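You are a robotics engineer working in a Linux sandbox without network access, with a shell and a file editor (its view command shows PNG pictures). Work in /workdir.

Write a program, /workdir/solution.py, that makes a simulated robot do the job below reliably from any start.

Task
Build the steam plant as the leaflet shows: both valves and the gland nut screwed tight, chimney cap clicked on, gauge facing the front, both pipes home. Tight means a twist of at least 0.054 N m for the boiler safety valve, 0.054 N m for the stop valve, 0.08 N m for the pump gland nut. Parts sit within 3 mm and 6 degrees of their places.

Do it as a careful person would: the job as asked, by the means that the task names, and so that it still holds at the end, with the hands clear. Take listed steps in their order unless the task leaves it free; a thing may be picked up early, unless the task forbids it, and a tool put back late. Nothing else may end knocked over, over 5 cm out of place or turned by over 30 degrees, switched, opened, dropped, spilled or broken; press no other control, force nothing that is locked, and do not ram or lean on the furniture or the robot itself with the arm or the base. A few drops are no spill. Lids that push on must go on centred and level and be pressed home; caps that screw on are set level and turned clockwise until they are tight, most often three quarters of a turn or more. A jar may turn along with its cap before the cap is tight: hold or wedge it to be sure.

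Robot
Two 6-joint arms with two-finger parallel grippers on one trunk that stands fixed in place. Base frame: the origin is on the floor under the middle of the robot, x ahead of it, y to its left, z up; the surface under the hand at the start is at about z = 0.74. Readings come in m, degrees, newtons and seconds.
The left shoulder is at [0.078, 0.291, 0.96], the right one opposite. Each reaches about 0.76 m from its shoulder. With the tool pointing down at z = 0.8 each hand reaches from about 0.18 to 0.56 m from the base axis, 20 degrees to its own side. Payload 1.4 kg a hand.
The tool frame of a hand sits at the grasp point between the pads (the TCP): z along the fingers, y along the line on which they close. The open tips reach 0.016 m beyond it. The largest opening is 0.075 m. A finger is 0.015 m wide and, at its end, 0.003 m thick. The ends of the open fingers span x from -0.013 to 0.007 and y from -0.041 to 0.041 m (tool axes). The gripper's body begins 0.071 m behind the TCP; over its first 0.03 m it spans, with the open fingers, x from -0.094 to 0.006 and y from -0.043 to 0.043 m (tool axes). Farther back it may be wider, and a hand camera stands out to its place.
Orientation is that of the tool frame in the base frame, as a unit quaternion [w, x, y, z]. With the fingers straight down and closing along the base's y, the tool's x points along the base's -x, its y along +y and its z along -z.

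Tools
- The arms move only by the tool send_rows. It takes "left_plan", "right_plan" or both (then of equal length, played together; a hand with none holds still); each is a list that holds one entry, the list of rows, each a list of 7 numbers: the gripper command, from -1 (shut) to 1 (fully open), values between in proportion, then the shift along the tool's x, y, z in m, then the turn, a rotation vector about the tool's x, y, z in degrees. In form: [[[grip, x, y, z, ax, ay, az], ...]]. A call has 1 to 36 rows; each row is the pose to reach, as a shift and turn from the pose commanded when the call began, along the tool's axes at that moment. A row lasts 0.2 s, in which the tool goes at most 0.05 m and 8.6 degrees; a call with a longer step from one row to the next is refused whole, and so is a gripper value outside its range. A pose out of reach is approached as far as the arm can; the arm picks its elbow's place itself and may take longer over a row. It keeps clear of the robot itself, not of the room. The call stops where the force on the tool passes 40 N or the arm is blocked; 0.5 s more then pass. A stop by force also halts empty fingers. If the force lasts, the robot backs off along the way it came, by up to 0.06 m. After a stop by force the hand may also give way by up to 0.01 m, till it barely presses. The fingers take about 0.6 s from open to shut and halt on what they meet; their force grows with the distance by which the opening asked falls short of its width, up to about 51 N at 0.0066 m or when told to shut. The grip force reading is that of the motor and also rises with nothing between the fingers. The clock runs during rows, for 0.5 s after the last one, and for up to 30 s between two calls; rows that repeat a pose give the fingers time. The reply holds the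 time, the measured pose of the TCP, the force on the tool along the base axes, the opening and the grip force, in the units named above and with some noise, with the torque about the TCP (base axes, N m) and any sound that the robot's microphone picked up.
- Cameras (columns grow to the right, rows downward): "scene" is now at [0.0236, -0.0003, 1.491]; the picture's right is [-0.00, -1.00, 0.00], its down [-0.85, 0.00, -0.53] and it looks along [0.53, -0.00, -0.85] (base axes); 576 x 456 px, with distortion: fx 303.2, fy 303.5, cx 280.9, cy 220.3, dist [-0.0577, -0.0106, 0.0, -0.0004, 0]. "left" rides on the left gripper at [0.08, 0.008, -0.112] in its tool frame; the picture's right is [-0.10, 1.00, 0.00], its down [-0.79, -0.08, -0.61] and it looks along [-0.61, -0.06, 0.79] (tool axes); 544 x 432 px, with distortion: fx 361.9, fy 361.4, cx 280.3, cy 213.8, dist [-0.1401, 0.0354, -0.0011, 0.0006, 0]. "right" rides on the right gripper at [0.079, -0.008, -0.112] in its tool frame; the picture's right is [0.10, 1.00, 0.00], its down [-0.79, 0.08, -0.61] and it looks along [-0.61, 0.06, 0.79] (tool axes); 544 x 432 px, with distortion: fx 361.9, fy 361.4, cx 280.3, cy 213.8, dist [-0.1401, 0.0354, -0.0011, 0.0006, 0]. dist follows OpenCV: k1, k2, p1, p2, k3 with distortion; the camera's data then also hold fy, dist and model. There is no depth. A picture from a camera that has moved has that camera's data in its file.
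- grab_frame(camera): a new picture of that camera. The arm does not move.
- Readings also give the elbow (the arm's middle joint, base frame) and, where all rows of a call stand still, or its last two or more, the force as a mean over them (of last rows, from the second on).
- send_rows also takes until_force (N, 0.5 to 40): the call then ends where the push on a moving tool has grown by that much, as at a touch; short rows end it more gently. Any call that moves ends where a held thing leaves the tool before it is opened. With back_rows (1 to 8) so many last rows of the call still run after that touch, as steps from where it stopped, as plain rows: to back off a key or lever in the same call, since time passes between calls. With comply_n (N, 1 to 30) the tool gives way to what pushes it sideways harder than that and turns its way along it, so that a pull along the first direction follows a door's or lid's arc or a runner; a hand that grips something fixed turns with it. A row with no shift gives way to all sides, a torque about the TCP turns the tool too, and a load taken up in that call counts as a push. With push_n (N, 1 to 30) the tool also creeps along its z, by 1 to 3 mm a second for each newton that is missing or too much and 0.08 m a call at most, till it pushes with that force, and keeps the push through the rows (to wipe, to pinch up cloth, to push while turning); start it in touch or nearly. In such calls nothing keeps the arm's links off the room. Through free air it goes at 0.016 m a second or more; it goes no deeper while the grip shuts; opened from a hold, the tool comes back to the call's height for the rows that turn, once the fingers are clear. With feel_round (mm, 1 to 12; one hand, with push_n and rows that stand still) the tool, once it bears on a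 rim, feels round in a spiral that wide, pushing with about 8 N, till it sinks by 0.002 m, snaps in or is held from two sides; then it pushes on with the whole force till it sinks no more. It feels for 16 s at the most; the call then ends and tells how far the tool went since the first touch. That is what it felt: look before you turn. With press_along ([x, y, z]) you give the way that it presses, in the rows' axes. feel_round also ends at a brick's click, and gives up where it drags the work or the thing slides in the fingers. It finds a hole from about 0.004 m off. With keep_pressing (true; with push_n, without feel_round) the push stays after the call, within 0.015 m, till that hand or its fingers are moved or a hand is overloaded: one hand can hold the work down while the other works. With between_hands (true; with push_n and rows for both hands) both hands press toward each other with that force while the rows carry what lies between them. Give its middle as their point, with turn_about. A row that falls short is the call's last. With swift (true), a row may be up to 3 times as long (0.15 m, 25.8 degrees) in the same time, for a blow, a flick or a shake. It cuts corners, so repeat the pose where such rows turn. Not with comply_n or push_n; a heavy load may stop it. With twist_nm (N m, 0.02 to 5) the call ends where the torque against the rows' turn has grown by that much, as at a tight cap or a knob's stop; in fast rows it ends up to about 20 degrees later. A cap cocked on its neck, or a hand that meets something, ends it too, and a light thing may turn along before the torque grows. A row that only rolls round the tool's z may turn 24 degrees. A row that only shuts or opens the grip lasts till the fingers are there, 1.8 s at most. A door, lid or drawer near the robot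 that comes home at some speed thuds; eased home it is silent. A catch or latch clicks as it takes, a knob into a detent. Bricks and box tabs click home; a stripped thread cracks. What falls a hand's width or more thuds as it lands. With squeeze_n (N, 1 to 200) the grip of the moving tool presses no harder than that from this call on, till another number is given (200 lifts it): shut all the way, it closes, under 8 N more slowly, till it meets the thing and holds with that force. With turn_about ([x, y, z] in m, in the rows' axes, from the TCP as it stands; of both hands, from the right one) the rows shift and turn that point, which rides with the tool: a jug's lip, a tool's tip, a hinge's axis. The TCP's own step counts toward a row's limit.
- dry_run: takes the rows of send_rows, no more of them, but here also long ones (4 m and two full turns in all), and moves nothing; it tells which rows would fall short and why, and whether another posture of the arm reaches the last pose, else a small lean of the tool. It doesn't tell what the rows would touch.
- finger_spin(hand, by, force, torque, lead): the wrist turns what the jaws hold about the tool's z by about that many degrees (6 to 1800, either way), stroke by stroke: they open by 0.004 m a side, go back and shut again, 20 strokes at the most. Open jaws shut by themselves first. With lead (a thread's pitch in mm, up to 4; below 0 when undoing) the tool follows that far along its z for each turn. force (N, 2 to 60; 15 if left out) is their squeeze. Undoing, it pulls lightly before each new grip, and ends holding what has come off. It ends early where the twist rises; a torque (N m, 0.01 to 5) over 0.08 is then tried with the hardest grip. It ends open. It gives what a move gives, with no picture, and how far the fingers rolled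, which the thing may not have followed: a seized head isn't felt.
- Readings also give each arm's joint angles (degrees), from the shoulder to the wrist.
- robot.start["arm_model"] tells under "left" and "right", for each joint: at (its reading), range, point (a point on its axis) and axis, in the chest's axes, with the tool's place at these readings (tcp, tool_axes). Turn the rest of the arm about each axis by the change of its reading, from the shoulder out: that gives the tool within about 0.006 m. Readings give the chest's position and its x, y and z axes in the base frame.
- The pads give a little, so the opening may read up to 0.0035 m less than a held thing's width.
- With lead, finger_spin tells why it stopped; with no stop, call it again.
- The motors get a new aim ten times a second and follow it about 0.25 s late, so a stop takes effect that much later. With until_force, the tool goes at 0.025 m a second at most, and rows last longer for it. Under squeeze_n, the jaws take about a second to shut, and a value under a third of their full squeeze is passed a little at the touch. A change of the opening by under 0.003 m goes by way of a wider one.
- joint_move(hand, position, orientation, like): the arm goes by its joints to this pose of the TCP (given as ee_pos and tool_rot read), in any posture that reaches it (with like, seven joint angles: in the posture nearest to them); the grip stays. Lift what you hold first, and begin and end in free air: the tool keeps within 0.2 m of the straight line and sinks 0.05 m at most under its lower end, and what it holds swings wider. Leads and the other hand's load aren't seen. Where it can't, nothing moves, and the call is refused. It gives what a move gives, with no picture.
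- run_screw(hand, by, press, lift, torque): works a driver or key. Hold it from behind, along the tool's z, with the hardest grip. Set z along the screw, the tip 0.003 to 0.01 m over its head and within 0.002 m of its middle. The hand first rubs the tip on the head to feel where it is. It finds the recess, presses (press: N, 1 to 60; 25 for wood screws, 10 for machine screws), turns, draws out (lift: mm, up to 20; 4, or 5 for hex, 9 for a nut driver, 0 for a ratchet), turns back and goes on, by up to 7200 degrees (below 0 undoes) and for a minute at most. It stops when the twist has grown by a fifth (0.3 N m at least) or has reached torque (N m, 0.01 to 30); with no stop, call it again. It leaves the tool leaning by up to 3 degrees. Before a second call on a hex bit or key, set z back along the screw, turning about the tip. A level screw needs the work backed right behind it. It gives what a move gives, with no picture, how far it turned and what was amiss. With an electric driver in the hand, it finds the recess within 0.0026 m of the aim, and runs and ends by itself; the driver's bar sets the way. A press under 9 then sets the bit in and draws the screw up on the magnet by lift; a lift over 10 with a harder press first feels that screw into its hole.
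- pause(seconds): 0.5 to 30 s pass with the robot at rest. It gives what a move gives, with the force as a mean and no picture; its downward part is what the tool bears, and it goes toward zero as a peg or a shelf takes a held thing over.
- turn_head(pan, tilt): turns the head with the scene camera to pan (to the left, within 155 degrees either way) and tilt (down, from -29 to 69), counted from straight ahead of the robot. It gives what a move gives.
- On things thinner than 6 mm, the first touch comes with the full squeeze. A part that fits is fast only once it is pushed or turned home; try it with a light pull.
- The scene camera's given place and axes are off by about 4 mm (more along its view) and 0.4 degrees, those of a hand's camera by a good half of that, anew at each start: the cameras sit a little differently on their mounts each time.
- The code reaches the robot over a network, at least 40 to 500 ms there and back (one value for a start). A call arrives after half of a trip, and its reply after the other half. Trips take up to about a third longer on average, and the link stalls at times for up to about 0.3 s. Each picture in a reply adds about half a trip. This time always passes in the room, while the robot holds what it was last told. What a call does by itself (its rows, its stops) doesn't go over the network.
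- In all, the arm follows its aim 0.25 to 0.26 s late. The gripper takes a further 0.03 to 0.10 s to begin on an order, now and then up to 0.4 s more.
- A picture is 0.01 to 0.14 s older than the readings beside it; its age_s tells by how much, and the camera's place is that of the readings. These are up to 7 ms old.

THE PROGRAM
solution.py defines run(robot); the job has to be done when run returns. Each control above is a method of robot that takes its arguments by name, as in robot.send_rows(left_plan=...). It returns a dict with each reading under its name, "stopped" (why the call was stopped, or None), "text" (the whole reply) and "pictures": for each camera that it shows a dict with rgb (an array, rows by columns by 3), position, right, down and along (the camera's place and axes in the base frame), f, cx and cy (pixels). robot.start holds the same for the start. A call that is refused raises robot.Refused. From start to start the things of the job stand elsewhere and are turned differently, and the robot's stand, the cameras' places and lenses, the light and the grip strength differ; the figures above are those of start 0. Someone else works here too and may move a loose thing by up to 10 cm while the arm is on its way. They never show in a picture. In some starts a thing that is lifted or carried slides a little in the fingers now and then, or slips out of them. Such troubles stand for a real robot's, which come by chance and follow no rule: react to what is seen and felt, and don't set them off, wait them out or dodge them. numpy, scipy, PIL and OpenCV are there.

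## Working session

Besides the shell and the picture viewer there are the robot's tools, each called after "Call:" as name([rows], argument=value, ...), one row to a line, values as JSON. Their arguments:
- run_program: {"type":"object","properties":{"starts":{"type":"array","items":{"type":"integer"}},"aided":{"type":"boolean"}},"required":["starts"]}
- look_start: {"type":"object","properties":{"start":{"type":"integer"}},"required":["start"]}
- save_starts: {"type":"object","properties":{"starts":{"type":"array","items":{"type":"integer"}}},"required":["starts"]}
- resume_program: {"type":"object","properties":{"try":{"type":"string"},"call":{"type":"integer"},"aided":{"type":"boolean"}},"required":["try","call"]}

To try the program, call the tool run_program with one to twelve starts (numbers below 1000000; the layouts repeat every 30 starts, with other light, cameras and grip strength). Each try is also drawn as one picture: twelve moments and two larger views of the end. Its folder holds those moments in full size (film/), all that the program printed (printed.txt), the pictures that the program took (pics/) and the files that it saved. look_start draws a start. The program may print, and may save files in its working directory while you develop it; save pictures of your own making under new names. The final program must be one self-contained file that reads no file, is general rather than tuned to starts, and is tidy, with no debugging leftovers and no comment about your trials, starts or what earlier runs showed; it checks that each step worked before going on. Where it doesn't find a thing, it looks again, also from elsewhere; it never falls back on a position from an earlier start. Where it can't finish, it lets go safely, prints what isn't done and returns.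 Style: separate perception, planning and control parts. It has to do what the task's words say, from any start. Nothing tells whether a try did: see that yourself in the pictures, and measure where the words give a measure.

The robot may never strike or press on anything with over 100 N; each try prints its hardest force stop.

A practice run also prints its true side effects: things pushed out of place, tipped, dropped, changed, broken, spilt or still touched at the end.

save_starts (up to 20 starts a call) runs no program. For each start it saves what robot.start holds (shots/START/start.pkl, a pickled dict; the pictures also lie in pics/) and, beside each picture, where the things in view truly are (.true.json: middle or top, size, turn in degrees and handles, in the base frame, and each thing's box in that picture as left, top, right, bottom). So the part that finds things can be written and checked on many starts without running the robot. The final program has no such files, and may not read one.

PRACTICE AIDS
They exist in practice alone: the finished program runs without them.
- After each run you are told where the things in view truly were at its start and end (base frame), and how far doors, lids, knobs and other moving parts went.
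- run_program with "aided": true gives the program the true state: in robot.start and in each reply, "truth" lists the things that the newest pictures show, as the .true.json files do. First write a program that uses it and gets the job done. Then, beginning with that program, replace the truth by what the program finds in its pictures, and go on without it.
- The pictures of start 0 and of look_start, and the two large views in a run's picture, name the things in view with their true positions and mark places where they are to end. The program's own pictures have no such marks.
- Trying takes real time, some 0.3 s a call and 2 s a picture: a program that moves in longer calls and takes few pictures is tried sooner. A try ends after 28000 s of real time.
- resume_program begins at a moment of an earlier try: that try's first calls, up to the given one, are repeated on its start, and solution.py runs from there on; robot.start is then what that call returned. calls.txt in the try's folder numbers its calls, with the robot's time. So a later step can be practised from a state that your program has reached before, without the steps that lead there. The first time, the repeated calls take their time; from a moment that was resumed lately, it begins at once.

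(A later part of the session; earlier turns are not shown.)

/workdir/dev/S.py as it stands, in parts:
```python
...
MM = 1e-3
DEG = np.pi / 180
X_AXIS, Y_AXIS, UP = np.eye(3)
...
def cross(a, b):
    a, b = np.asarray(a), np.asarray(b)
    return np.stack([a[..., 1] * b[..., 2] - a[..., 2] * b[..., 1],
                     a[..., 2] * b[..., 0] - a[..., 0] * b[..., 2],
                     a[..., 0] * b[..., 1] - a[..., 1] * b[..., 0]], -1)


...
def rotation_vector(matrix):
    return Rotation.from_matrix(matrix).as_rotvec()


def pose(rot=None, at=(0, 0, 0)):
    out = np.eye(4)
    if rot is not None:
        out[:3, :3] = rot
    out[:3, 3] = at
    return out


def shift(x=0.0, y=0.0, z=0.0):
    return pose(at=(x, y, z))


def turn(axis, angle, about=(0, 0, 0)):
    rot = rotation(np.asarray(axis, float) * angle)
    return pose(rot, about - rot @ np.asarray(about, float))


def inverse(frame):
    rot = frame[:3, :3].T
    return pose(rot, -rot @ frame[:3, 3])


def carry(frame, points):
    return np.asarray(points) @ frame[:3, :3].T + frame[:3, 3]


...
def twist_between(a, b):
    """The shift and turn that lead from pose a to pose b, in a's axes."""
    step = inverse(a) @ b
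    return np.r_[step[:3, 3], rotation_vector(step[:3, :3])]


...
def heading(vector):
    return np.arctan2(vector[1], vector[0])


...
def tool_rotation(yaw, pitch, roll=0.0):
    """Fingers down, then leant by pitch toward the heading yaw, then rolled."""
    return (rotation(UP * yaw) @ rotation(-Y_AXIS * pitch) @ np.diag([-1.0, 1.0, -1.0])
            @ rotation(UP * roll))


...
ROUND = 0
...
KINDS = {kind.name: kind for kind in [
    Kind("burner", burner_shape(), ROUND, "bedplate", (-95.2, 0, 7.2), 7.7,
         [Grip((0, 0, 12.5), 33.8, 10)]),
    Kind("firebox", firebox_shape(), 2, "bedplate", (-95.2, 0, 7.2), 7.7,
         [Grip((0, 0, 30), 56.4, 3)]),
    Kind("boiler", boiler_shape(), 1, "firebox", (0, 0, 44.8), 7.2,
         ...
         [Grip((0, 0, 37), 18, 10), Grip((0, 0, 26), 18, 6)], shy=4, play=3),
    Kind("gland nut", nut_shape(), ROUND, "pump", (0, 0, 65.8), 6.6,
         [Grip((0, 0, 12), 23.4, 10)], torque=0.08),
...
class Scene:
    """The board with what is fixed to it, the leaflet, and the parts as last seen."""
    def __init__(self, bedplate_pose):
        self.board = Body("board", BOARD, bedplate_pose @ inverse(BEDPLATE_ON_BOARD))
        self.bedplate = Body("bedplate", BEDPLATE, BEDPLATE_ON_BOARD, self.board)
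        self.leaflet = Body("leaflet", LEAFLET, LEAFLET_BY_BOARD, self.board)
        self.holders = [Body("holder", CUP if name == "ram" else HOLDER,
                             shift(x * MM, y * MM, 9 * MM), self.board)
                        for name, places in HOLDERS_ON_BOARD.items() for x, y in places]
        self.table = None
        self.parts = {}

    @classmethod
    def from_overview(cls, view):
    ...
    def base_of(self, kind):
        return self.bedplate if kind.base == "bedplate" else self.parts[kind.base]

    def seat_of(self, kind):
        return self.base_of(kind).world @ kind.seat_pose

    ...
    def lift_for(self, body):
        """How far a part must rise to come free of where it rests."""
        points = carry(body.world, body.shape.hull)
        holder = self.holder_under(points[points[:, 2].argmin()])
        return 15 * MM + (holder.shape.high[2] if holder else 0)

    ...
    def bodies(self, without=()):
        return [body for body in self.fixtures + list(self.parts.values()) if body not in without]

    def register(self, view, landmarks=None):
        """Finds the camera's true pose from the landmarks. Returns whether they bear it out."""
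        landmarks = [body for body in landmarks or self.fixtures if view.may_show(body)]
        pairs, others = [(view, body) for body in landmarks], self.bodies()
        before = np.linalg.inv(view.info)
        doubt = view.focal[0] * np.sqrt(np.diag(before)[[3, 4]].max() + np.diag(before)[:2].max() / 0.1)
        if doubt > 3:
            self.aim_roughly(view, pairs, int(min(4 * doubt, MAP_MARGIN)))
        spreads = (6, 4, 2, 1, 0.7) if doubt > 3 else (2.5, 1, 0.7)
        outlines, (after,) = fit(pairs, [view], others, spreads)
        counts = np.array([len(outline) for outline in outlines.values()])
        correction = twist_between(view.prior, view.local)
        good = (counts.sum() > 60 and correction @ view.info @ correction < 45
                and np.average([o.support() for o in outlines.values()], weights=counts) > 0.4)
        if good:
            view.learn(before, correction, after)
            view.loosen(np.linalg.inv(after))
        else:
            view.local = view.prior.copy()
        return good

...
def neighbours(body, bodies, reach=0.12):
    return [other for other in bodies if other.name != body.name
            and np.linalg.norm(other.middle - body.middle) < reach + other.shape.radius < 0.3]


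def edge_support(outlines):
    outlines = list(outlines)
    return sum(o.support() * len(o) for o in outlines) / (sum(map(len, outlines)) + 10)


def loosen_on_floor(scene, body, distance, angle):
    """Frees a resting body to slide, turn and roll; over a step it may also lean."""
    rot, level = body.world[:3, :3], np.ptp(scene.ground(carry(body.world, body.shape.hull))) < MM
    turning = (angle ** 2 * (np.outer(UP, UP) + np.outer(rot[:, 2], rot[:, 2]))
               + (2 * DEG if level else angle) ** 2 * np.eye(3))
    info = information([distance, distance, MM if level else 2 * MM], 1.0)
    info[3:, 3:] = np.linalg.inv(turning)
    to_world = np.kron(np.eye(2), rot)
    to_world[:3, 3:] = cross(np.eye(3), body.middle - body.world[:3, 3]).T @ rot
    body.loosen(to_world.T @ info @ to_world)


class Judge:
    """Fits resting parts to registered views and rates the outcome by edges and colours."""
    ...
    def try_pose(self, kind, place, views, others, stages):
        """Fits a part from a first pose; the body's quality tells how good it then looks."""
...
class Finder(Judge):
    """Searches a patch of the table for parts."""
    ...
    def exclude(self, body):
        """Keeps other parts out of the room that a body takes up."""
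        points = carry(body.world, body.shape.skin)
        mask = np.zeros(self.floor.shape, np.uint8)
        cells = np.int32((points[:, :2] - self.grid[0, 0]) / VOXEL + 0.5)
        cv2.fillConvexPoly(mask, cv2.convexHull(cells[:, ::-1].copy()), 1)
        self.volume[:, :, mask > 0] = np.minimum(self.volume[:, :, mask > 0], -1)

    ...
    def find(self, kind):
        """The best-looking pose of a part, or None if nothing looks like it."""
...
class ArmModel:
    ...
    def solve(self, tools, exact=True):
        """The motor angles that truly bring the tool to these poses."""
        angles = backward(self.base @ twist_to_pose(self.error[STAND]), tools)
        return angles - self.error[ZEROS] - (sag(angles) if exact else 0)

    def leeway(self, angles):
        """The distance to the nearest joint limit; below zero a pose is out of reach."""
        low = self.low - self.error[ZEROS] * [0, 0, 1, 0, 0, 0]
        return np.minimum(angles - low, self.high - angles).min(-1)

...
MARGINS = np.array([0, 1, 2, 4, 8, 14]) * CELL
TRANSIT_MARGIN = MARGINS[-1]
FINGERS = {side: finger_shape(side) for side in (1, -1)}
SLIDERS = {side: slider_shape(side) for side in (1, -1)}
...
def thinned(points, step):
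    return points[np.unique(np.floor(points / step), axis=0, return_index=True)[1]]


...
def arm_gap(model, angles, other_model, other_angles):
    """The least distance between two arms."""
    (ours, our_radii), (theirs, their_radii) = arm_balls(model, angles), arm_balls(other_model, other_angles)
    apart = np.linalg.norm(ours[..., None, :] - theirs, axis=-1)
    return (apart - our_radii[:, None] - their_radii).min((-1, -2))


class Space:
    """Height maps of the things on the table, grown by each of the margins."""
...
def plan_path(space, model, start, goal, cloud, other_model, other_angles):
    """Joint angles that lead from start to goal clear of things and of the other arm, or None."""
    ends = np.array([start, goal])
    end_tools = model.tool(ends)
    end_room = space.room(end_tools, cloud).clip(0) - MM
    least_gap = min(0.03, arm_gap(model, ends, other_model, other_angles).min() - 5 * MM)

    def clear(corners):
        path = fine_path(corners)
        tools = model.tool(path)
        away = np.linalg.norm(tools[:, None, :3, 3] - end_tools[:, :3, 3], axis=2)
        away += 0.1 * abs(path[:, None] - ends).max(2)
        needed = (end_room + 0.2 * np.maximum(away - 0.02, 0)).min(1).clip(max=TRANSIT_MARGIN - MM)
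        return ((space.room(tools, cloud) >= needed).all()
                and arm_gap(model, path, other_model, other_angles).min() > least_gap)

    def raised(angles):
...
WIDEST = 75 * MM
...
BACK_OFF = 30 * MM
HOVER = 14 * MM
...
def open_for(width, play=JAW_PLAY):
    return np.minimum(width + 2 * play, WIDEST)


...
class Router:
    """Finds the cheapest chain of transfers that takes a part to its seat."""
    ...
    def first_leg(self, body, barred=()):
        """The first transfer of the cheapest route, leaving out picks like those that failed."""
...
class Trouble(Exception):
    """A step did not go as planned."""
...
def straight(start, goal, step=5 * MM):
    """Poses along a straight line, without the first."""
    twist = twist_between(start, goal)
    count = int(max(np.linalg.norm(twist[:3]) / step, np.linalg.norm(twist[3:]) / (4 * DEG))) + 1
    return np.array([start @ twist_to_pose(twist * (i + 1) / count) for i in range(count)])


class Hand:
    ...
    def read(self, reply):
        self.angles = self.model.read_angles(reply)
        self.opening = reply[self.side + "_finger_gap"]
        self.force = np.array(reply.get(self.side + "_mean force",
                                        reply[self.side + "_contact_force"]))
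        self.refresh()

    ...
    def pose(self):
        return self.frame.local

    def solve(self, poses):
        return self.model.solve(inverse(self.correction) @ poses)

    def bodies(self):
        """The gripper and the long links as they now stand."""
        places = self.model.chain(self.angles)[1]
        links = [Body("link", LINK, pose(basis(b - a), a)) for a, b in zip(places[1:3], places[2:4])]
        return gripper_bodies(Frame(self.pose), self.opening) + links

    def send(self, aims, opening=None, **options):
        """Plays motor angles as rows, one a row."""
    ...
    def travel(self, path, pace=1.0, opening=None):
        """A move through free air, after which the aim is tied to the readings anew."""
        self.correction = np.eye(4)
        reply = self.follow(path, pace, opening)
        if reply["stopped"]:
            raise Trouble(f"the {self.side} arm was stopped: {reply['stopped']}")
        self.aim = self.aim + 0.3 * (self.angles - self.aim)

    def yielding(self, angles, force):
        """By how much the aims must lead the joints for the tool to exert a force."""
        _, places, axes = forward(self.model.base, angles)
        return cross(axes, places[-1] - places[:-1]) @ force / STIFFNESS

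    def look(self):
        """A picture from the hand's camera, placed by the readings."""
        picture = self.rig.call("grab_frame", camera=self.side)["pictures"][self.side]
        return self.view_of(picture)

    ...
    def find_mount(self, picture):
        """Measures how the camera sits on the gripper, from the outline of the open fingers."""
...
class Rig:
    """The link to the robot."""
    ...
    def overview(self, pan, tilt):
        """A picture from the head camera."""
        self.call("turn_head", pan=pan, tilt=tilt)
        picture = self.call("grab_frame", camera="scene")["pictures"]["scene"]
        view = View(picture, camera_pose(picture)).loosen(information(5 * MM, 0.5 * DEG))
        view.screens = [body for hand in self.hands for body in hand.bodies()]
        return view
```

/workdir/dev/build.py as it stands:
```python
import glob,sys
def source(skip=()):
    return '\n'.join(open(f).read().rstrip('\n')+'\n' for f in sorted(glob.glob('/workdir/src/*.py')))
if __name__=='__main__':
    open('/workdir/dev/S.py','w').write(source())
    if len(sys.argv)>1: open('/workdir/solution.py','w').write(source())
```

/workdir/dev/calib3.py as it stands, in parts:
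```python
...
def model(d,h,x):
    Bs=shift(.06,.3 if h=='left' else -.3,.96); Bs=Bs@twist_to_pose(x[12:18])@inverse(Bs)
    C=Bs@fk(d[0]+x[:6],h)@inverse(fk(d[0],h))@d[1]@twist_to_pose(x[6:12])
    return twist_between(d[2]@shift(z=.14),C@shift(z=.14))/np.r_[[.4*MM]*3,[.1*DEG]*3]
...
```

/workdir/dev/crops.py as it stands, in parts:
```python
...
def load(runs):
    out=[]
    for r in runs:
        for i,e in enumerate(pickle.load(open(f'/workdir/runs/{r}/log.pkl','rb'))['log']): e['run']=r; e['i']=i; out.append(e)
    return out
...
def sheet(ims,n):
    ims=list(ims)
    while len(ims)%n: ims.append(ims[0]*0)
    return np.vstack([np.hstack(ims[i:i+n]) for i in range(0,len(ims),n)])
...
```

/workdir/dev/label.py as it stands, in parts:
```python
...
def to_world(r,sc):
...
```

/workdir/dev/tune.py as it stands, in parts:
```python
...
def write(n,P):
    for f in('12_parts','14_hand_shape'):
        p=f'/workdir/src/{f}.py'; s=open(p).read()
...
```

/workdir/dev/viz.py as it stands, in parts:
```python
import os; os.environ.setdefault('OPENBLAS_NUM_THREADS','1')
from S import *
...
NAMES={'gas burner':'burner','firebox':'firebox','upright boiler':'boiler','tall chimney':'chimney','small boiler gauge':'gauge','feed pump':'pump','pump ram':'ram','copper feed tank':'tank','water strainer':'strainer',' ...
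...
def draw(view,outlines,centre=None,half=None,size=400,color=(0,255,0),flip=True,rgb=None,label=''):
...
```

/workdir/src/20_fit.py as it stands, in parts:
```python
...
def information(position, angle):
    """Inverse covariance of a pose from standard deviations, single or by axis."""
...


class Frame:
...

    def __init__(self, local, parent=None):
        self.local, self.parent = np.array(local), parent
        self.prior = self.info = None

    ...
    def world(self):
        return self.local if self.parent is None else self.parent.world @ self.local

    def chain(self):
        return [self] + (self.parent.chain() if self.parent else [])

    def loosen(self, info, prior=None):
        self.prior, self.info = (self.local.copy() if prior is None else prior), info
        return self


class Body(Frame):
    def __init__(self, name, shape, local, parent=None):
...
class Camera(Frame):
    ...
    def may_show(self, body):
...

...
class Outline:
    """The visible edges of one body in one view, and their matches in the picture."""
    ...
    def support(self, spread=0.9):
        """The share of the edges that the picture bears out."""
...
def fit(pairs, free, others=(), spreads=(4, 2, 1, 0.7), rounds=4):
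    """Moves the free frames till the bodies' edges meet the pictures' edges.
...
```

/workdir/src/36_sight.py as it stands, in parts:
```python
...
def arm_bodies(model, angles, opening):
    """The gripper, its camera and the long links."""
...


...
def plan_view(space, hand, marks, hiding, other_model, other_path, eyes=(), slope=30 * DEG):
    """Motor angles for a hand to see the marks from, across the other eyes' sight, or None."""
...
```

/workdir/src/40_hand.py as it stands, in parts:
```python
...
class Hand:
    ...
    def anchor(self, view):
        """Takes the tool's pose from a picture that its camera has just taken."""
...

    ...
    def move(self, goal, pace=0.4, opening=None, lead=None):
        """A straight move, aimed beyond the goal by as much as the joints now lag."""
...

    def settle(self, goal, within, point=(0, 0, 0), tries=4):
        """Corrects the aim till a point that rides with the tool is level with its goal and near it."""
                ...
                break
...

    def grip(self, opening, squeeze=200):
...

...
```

```bash
cd /workdir; python3 - <<'E'
def sub(f,a,b,n=1):
    s=open(f).read(); assert a in s,(f,a); open(f,'w').write(s.replace(a,b,n))
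sub('src/20_fit.py','''        return self


class Body''','''        return self

    def loosen_about(self, point, info):
        """Frees the frame with a prior on its motion at a point, all in the parent's axes."""
        rot = self.local[:3, :3]
        motion = np.kron(np.eye(2), rot)
        motion[:3, 3:] = cross(np.eye(3), point - self.local[:3, 3]).T @ rot
        return self.loosen(motion.T @ info @ motion)


class Body''')
sub('src/28_search.py','''    to_world = np.kron(np.eye(2), rot)
    to_world[:3, 3:] = cross(np.eye(3), body.middle - body.world[:3, 3]).T @ rot
    body.loosen(to_world.T @ info @ to_world)
''','''    body.loosen_about(body.middle, info)
''')
sub('src/26_scene.py','''        self.parts = {}
''','''        self.parts, self.seated = {}, []
''')
sub('src/26_scene.py','''    def register(self, view, landmarks=None):
        """Finds the camera's true pose from the landmarks. Returns whether they bear it out."""
        landmarks = [body for body in landmarks or self.fixtures if view.may_show(body)]
        pairs, others = [(view, body) for body in landmarks], self.bodies()
''','''    def landmarks(self, view):
        return [(view, body) for body in self.fixtures + self.seated if view.may_show(body)]

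    def register(self, view):
        """Finds the camera's true pose from the landmarks. Returns whether they bear it out."""
        pairs, others = self.landmarks(view), self.bodies()
''')
sub('src/32_space.py','''    end_room = space.room(end_tools, cloud).clip(0) - MM
''','''    end_room, end_height = (np.maximum(value, 0) - MM for value in space.measure(end_tools, cloud))
''')
sub('src/32_space.py','''        away = np.linalg.norm(tools[:, None, :3, 3] - end_tools[:, :3, 3], axis=2)
        away += 0.1 * abs(path[:, None] - ends).max(2)
        needed = (end_room + 0.2 * np.maximum(away - 0.02, 0)).min(1).clip(max=TRANSIT_MARGIN - MM)
        return ((space.room(tools, cloud) >= needed).all()
                and arm_gap(model, path, other_model, other_angles).min() > least_gap)
''','''        apart = tools[:, None, :3, 3] - end_tools[:, :3, 3]
        away = np.linalg.norm(apart, axis=2) + 0.1 * abs(path[:, None] - ends).max(2) - 0.02
        aside = np.linalg.norm(apart[..., :2], axis=2) - 0.04
        room, height = space.measure(tools, cloud)
        return ((room >= (end_room + 0.2 * away.clip(0)).min(1).clip(max=TRANSIT_MARGIN - MM)).all()
                and (height > (end_height * 0.7 + 0.6 * aside.clip(0)).min(1).clip(max=CRUISE)).all()
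                and arm_gap(model, path, other_model, other_angles).min() > least_gap)
''')
sub('src/32_space.py','TRANSIT_MARGIN = MARGINS[-1]\n','TRANSIT_MARGIN, CRUISE = MARGINS[-1], 0.1\n')
E
cat > src/42_pilot.py <<'E'

# =============================================================================
# Control: moving about and looking
# =============================================================================

# Poses of the left tool (x, y, z, heading, pitch); the right one mirrors them.
PARK = (0.22, 0.5, 1.02, 50, 10)
SURVEY = [(0.25, 0.36, 0.98, 15, -5), (0.24, 0.12, 0.97, -45, -5), (0.30, 0.20, 1.0, -20, 12),
          (0.44, 0.14, 0.98, -30, 22), (0.40, 0.17, 0.97, 50, 12), (0.46, 0.38, 1.0, 10, 22),
          (0.37, 0.50, 0.97, -65, 10)]
WORK_AREA = (0.2, -0.62), (0.86, 0.7)
SEARCH_ORDER = ("boiler", "firebox", "tank", "pump", "wide pipe", "narrow pipe", "lid", "chimney", "ram",
                "gauge", "burner", "strainer", "cap", "gland nut", "stop valve", "safety valve")


def posture(hand, spot):
    x, y, z, yaw, pitch = spot
    sign = 1 if hand.side == "left" else -1
    return hand.model.solve(pose(tool_rotation(sign * yaw * DEG, pitch * DEG), (x, sign * y, z)))


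class Pilot:
    """Takes the arms from place to place, clear of the scene and of each other."""

    def __init__(self, rig, scene):
        self.rig, self.scene = rig, scene

    def space(self):
        return Space(self.scene, [hand.load for hand in self.rig.hands])

    def try_go(self, hand, goal, opening=None):
        other = self.rig.other(hand)
        if arm_gap(hand.model, goal, other.model, other.angles) < ARM_GAP / 2:
            return False
        path = plan_path(self.space(), hand.model, hand.angles, goal, hand.cloud(opening),
                         other.model, other.angles)
        if path is not None:
            hand.travel(path, 0.7 if hand.load else 1.0, opening)
        return path is not None

    def go(self, hand, goal, opening=None):
        other = self.rig.other(hand)
        if not (self.try_go(hand, goal, opening)
                or self.try_go(other, posture(other, PARK)) and self.try_go(hand, goal, opening)):
            raise Trouble(f"no clear path for the {hand.side} arm")

    def post(self, hand, marks, hiding, other_path=(), eyes=(), slope=30 * DEG):
        """Brings a hand to where its camera shows the marks. Returns whether it got there."""
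        other = self.rig.other(hand)
        goal = plan_view(self.space(), hand, marks, hiding, other.model, [other.angles, *other_path],
                         eyes, slope)
        return goal is not None and self.try_go(hand, goal, WIDEST)


class Watcher:
    """Takes the pictures that keep the scene true."""

    def __init__(self, pilot):
        self.pilot, self.rig, self.scene = pilot, pilot.rig, pilot.scene

    def look(self, hand):
        view = hand.look()
        if self.scene.register(view):
            hand.anchor(view)
        return view

    def survey(self):
        """Pictures of the whole table, from both hands and the head."""
        views = []
        for hand in self.rig.hands:
            for spot in SURVEY:
                if self.pilot.try_go(hand, posture(hand, spot), 0):
                    views.append(self.look(hand))
            self.pilot.go(hand, posture(hand, PARK))
        for pan in (20, -20):
            views.append(self.rig.overview(pan, 50))
            self.scene.register(views[-1])
        return views

    def find_parts(self, names, views, area=WORK_AREA):
        for name in names:
            self.scene.parts.pop(name, None)
        finder = Finder(self.scene, views, *area)
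        for body in self.scene.parts.values():
            finder.exclude(body)
        for name in sorted(names, key=SEARCH_ORDER.index):
            body = finder.find(KINDS[name])
            if body:
                self.scene.parts[name] = body
                finder.exclude(body)

    def sight(self, hand, body, earlier=()):
        """Refits a resting part in a new picture, which is returned."""
        view = self.look(hand)
        views, others = [view, *earlier], neighbours(body, self.scene.bodies())
        found = Judge(self.scene, views).try_pose(KINDS[body.name], body.local, views, others,
                                                  [(5, 2.5), (1.5, 1, 0.7)])
        body.quality = Outline(view, found, others).support()
        if body.quality < 0.45:
            raise Trouble(f"the {body.name} is not where it was")
        body.local = found.local
        return view

    def measure(self, hand, observer, base=None, slack=1.0):
        """Fits the hand's load, the hand and the part's base to pictures from the hands."""
        body, views = hand.load, [self.look(hand)]
        if observer:
            views.append(self.look(observer))
        body.parent = views[0].tool
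        body.loosen_about(np.zeros(3), information(slack * np.array([1.5, 0.8, 1.5]) * MM,
                                                   slack * np.array([1.5, 3, 2]) * DEG))
        free, others = [body, *views], self.scene.bodies()
        fit([(view, body) for view in views], [body], others, (6, 4, 2.5))
        if base in self.scene.seated:
            free.append(base.loosen(information(0.5 * MM, 0.5 * DEG)))
        pairs = [(view, body) for view in views] + [p for view in views for p in self.scene.landmarks(view)]
        outlines, _ = fit(pairs, free, others, (1.5, 1, 0.7))
        hand.anchor(views[0])
        body.parent = hand.frame
        body.quality = edge_support(outlines[view, body] for view in views)
        return views
E
cat > src/44_skills.py <<'E'

# =============================================================================
# Control: picking, placing and fastening
# =============================================================================

STAND_OFF = 90 * MM


def spun_like(place, other):
    """A round part's pose, spun about its axis to come nearest to another."""
    rot = place[:3, :3].T @ other[:3, :3]
    return place @ turn(UP, np.arctan2(rot[1, 0] - rot[0, 1], rot[0, 0] + rot[1, 1]))


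class Transfer:
    """Carries out one leg of a part's route."""

    def __init__(self, watcher, kind, leg):
        self.watcher, self.pilot, self.scene = watcher, watcher.pilot, watcher.scene
        self.kind, self.leg, self.hand, self.station = kind, leg, leg.hand, leg.station
        self.body = self.scene.parts[kind.name]
        self.observer = None

    def respin(self, place, like):
        return spun_like(place, like) if self.kind.symmetry == ROUND else place

    def pick(self):
        hand, body, space = self.hand, self.body, self.pilot.space()
        opening, planned = open_for(self.leg.width), body.local
        lift = self.scene.lift_for(body)

        def grasp(back=0.0):
            return self.respin(body.local, planned) @ self.leg.pick @ shift(z=-back)

        offs = [grasp(STAND_OFF), shift(z=0.03) @ grasp(0.06), shift(z=0.06) @ grasp(BACK_OFF)]
        cloud = hand.cloud(opening)
        off = max(offs, key=lambda off: min(space.room(straight(off, grasp(BACK_OFF)), cloud).min(), 0.01)
                  - (hand.model.leeway(hand.model.solve(off)) < DEG))
        self.pilot.go(hand, hand.model.solve(off), opening)
        first = self.watcher.sight(hand, body)
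        hand.move(grasp(BACK_OFF), 0.7)
        self.watcher.sight(hand, body, [first])
        hand.move(grasp(BACK_OFF - 8 * MM))
        hand.settle(grasp(BACK_OFF - 10 * MM), 1.5 * MM)
        hand.move(grasp(8 * MM))
        hand.move(grasp())
        hand.settle(grasp(), 1.0 * MM, tries=2)
        held = inverse(hand.pose) @ body.local
        hand.grip(0)
        if not -5 * MM < hand.opening - self.leg.width < 2 * MM:
            raise Trouble(f"the jaws missed the {body.name}")
        body.local, body.parent, hand.load = self.respin(held, inverse(self.leg.put)), hand.frame, body
        hand.move(shift(z=lift + 5 * MM) @ hand.pose)

    def goal(self, height=0.0):
        """The tool's pose that holds the part at a height over its station."""
        place = self.station.place
        if self.station.final:
            place = min((self.scene.seat_of(self.kind) @ twin for twin in self.kind.twins),
                        key=lambda seat: np.linalg.norm(twist_between(seat, place)[3:]))
        return shift(z=height) @ place @ inverse(self.body.local)

    @property
    def foot(self):
        return self.body.local[:3, 3]

    def measure(self, slack=1.0):
        base = self.scene.base_of(self.kind) if self.station.final else None
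        self.watcher.measure(self.hand, self.observer, base, slack)
        self.body.local = self.respin(self.body.local, inverse(self.leg.put))
        if self.body.quality < 0.4:
            raise Trouble(f"the {self.body.name} is not seen in the hand")

    def bring(self):
        """Carries the part to above its station, with the other hand watching."""
        hand, station, observer = self.hand, self.station, self.pilot.rig.other(self.hand)
        entry = station.entry + self.kind.shy * MM * station.final
        hover = self.goal(entry + HOVER)
        path = hand.model.solve(np.array([hover, self.goal(), self.goal() @ shift(z=-BACK_OFF)]))
        skin = thinned(self.kind.shape.skin, 8 * MM)
        marks = carry(self.goal(entry + 3 * MM) @ self.body.local, skin)
        hiding = self.scene.bodies([self.body]) + arm_bodies(hand.model, path[0], hand.opening)
        if self.pilot.post(observer, marks, hiding, path, [carry(hover, hand.model.mount[:3, 3])]):
            self.observer = observer
        self.pilot.go(hand, path[0])
        self.measure(slack=2)
        hand.move(self.goal(entry + 8 * MM))
        hand.move(self.goal(entry + 4 * MM))
        hand.settle(self.goal(entry + 3 * MM), 0.8 * MM, self.foot)
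        self.measure()
        hand.move(self.goal(entry + 2 * MM))
        hand.settle(self.goal(entry + 1.5 * MM), 0.4 * MM, self.foot)

    def release(self):
        hand, body = self.hand, self.body
        hand.send([hand.angles] * 2)
        body.local, body.parent, hand.load = body.world, None, None
        hand.grip(open_for(self.leg.width, self.station.play))
        hand.move(hand.pose @ shift(z=-BACK_OFF))
E
cat > src/50_job.py <<'E'

# =============================================================================
# The job
# =============================================================================

def first_look(rig):
    """Parks the arms out of the head's sight and finds the board."""
    for hand in rig.hands:
        hand.find_mount()
        hand.travel([posture(hand, PARK)], opening=0)
    for pan, tilt in (0, 54), (10, 46), (-10, 62):
        scene = Scene.from_overview(rig.overview(pan, tilt))
        if scene:
            return scene
    raise Trouble("the bedplate was not found")


class Builder:
    def __init__(self, rig):
        self.rig, self.scene = rig, first_look(rig)
        self.pilot = Pilot(rig, self.scene)
        self.watcher = Watcher(self.pilot)
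        self.watcher.find_parts(list(KINDS), self.watcher.survey())
E
cat > dev/harness.py <<'E'
"""dev harness: logging, checkpoints, annotated crops"""
import os,sys,time,pickle,glob,traceback
os.environ['OPENBLAS_NUM_THREADS']='1'
from viz import *
import S
TN={v.replace('_',' ').replace('nut','gland nut'):k for k,v in NAMES.items()}
class Dev:
    def __init__(s,robot,n=0):
        s._r=robot; s.start=robot.start; s.Refused=robot.Refused; s.n=n; s.truth={}; s.f=open('log.txt','w'); s.T=None; s.ims=[]; s.t0=time.time(); s.sim=0; s.wait=0; s.pics=0
        os.makedirs('m',exist_ok=True); s._up(robot.start); G['dev']=s
    def _up(s,r):
        for t in r.get('truth',[]): s.truth[t['name']]=t
    def log(s,*a): print(f'[{s.n}]',*a,file=s.f,flush=True)
    def __getattr__(s,name):
        if name.startswith('_'): raise AttributeError(name)
        def f(**k):
            t=time.time(); r=getattr(s._r,name)(**k); s.wait+=time.time()-t; s._up(r); s.n+=1; s.sim=r.get('t',s.sim); s.pics+=name=='grab_frame'
            if name!='grab_frame':
                extra=[l for l in r['text'].split('\n') if not l.startswith(('t:','left_','right_','chest','head pan','left joints','right joints'))]
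                if extra: s.log('TEXT',extra)
            return r
        return f
    def stats(s): return f'calls {s.n} pics {s.pics} sim {s.sim:.0f}s real {time.time()-s.t0:.0f}s waiting {s.wait:.0f}s cpu {time.process_time():.0f}s'
    def checkpoint(s,B,**k):
        r=B.rig.robot; B.rig.robot=None; pickle.dump((B,k),open(f'm/ck{s.n}.pkl','wb')); B.rig.robot=r; s.log('CHECKPOINT',k)
    def flush(s,tag):
        if s.ims: cv2.imwrite(f'm/{tag}.jpg',sheet(s.ims,min(6,len(s.ims)))); s.ims=[]
G={}
def resume(robot,folder,n):
    B,k=pickle.load(open(f'/workdir/runs/{folder}/m/ck{n}.pkl','rb')); B.rig.robot=Dev(robot,n); return B
def log(*a): G['dev'].log(*a)
def crop_view(v,body,extra=(),label='',size=260):
    sc=G['scene']; outs=[Outline(v,b,sc.bodies(),spacing=3) for b in (body,*extra)]
    G['dev'].ims.append(draw(v,outs,body.middle,body.shape.radius*1.2+.012,size,label=f"{G['dev'].n} {label}"))
def wrap_method(cls,name,after=None,before=None):
    old=getattr(cls,name)
    def f(self,*a,**k):
        if before: before(self,*a,**k)
        try: r=old(self,*a,**k)
        except Trouble as e:
            log('TROUBLE in',name,e); raise
        if after: after(self,r,*a,**k)
        return r
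    setattr(cls,name,f)
def state(h):
    T=G.get('T'); o=f'{h.side[0]} gap {h.opening*1e3:.1f} F{h.force.round(0)} lead{((h.aim-h.angles)/DEG).round(1)}'
    if T is not None and T.hand is h:
        if h.load:
            g=T.goal()@h.load.local; w=h.load.world
            o+=f' off{((w-g)[:3,3]*1e3).round(1)} rot{(rotation_vector(w[:3,:3]@g[:3,:3].T)/DEG).round(1)}'
        else: o+=f' tcp-part{((h.pose-T.respin(T.body.world,h.pose@inverse(T.leg.pick))@T.leg.pick)[:3,3]*1e3).round(1)}'
    return o
wrap_method(Hand,'send',lambda h,r,aims,*a,**k: log(len(aims),state(h),r['stopped'] or ''))
def _t(T,r,*a,**k):
    G['T']=T; G['scene']=T.scene; z=(T.station.place@T.leg.put)[:3,2]; y=(T.body.world@T.leg.pick)[:3,2]
    log('=== LEG',T.kind.name,T.hand.side,'final' if T.station.final else T.station.place[:3,3],f'pick {np.arccos(-y[2])/DEG:.0f}@{heading(y)/DEG:.0f} put {np.arccos(-z[2])/DEG:.0f}@{heading(z)/DEG:.0f} width {T.leg.width*1e3:.0f}')
wrap_method(Transfer,'__init__',_t)
_look=Watcher.look
def look(self,hand):
    G['scene']=self.scene; p=hand.pose.copy(); v=_look(self,hand); G.setdefault('views',[]).append(v); del G['views'][:-4]
    log('look',hand.side[0],'tool moved',((hand.pose-p)[:3,3]*1e3).round(1),'' if abs(hand.pose-p).max()>0 else 'UNREGISTERED'); return v
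Watcher.look=look
_sight=Watcher.sight
def sight(self,hand,body,*a,**k):
    p=body.middle
    try: return _sight(self,hand,body,*a,**k)
    finally: log('sight',body.name,f'q {body.quality:.2f} moved',((body.middle-p)*1e3).round(1)); crop_view(G['views'][-1],body,label=f'sight {body.quality:.2f}')
Watcher.sight=sight
_measure=Watcher.measure
def measure(self,hand,observer,base=None,*a,**k):
    b=hand.load; p=b.local.copy(); pb=base.world.copy() if base else None; vs=_measure(self,hand,observer,base,*a,**k); d=b.local@inverse(p)
    log('measure',b.name,f'q {b.quality:.2f} in hand',(d[:3,3]*1e3).round(1),(rotation_vector(d[:3,:3])/DEG).round(1),'base',(twist_between(pb,base.world)*np.repeat([1e3,1/DEG],3)).round(1) if base else '',state(hand))
    for v in vs: crop_view(v,b,[base] if base else [],f'{b.quality:.2f}')
    return vs
Watcher.measure=measure
def guarded(f):
    def run(robot):
        try: f(robot)
        except Exception: log(traceback.format_exc()); print(traceback.format_exc()[-600:])
        G['dev'].flush('last'); print(G['dev'].stats())
    return run
E
cat > solution.py <<'E'
import sys; sys.path.insert(0,'/workdir/dev')
from harness import *
@guarded
def run(robot):
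    D=Dev(robot); B=Builder(Rig(D)); D.checkpoint(B,at='survey'); sc=B.scene
    for name in ['burner','firebox','boiler']:
        kind=KINDS[name]; leg=Router(sc,B.rig.hands,kind).first_leg(sc.parts[name]); T=Transfer(B.watcher,kind,leg); h=T.hand
        T.pick(); T.bring(); lead=h.lead; e=kind.entry*MM
        for z in (e-1.5*MM,e-4*MM,0,-2*MM): h.move(T.goal(z),lead=lead)
        T.measure()
        for F in (3,6,10,15):
            log('press',F); h.send([h.solve(T.goal())+lead+h.yielding(-UP*F,T.foot)]*3)
        T.measure(); h.send([h.angles]*2); T.measure()
        for F in (3,6):
            log('pull',F); h.send([h.solve(T.goal())+h.yielding(UP*F,T.foot)]*3)
        T.measure()
        for F in (0,10): h.send([h.solve(T.goal())+lead+h.yielding(-UP*F,T.foot)]*3)
        T.release(); b=T.body; b.parent=sc.base_of(kind); b.local=inverse(b.parent.world)@T.station.place; sc.seated.append(b)
        v=B.watcher.look(T.observer or h); crop_view(v,b); log('truth',D.truth.get(TN[name]))
        D.flush(name); D.checkpoint(B,at=name)
E
python3 dev/build.py; cd dev; python3 -c "import harness"
```

```text
(no output)
```

Call:
run_program(starts=[9], aided=true)

```text
start 9: the program ran to its end; ended at 230 s after 181 calls; force stops 0; side effects: none; picture: runs/012_start9/film.png
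truly, at the start (base frame, m): gas burner middle [0.373, -0.049, 0.758], turned -176.0 degrees; firebox middle [0.291, 0.359, 0.775], turned -121.0 degrees; upright boiler middle [0.482, 0.337, 0.799], turned 88.0 degrees; tall chimney middle [0.54, 0.27, 0.786], turned -95.0 degrees; small boiler gauge middle [0.335, 0.135, 0.779], turned -90.0 degrees; feed pump middle [0.379, -0.414, 0.776], turned -129.0 degrees; pump ram middle [0.291, -0.006, 0.755], turned -52.0 degrees; copper feed tank middle [0.419, -0.211, 0.78], turned 3.0 degrees; water strainer middle [0.408, -0.339, 0.762], turned 23.0 degrees; feed tank lid middle [0.266, -0.226, 0.758], turned 49.0 degrees; wide copper pipe middle [0.335, 0.055, 0.782], turned -90.0 degrees; narrow copper pipe middle [0.335, -0.04, 0.776], turned -90.0 degrees; boiler safety valve middle [0.405, 0.27, 0.767], turned -90.0 degrees; stop valve middle [0.482, 0.251, 0.763], turned 37.0 degrees; copper chimney cap middle [0.335, 0.2, 0.757], turned -90.0 degrees; pump gland nut middle [0.346, -0.121, 0.757], turned 129.0 degrees
truly, at the end (base frame, m): gas burner middle [0.47, 0.165, 0.766], turned 180.0 degrees; firebox middle [0.47, 0.165, 0.783], turned -90.0 degrees; upright boiler middle [0.472, 0.174, 0.859], turned 90.0 degrees; tall chimney middle [0.54, 0.27, 0.786], turned -95.0 degrees; small boiler gauge middle [0.335, 0.135, 0.779], turned -90.0 degrees; pump ram middle [0.29, -0.005, 0.754], turned -54.0 degrees; water strainer middle [0.408, -0.339, 0.762], turned 23.0 degrees; feed tank lid middle [0.265, -0.226, 0.758], turned 49.0 degrees; wide copper pipe middle [0.335, 0.055, 0.782], turned -90.0 degrees; narrow copper pipe middle [0.335, -0.04, 0.776], turned -90.0 degrees; boiler safety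 valve middle [0.405, 0.27, 0.767], turned -90.0 degrees; stop valve middle [0.482, 0.251, 0.763], turned 37.0 degrees; copper chimney cap middle [0.335, 0.2, 0.757], turned -90.0 degrees; steam plant board middle [0.435, 0.07, 0.757], turned -90.0 degrees; plant bedplate middle [0.47, 0.07, 0.756], turned -90.0 degrees; leaflet middle [0.747, 0.111, 0.873], turned -92.0 degrees
calls 181 pics 56 sim 229s real 203s waiting 179s cpu 24s
```

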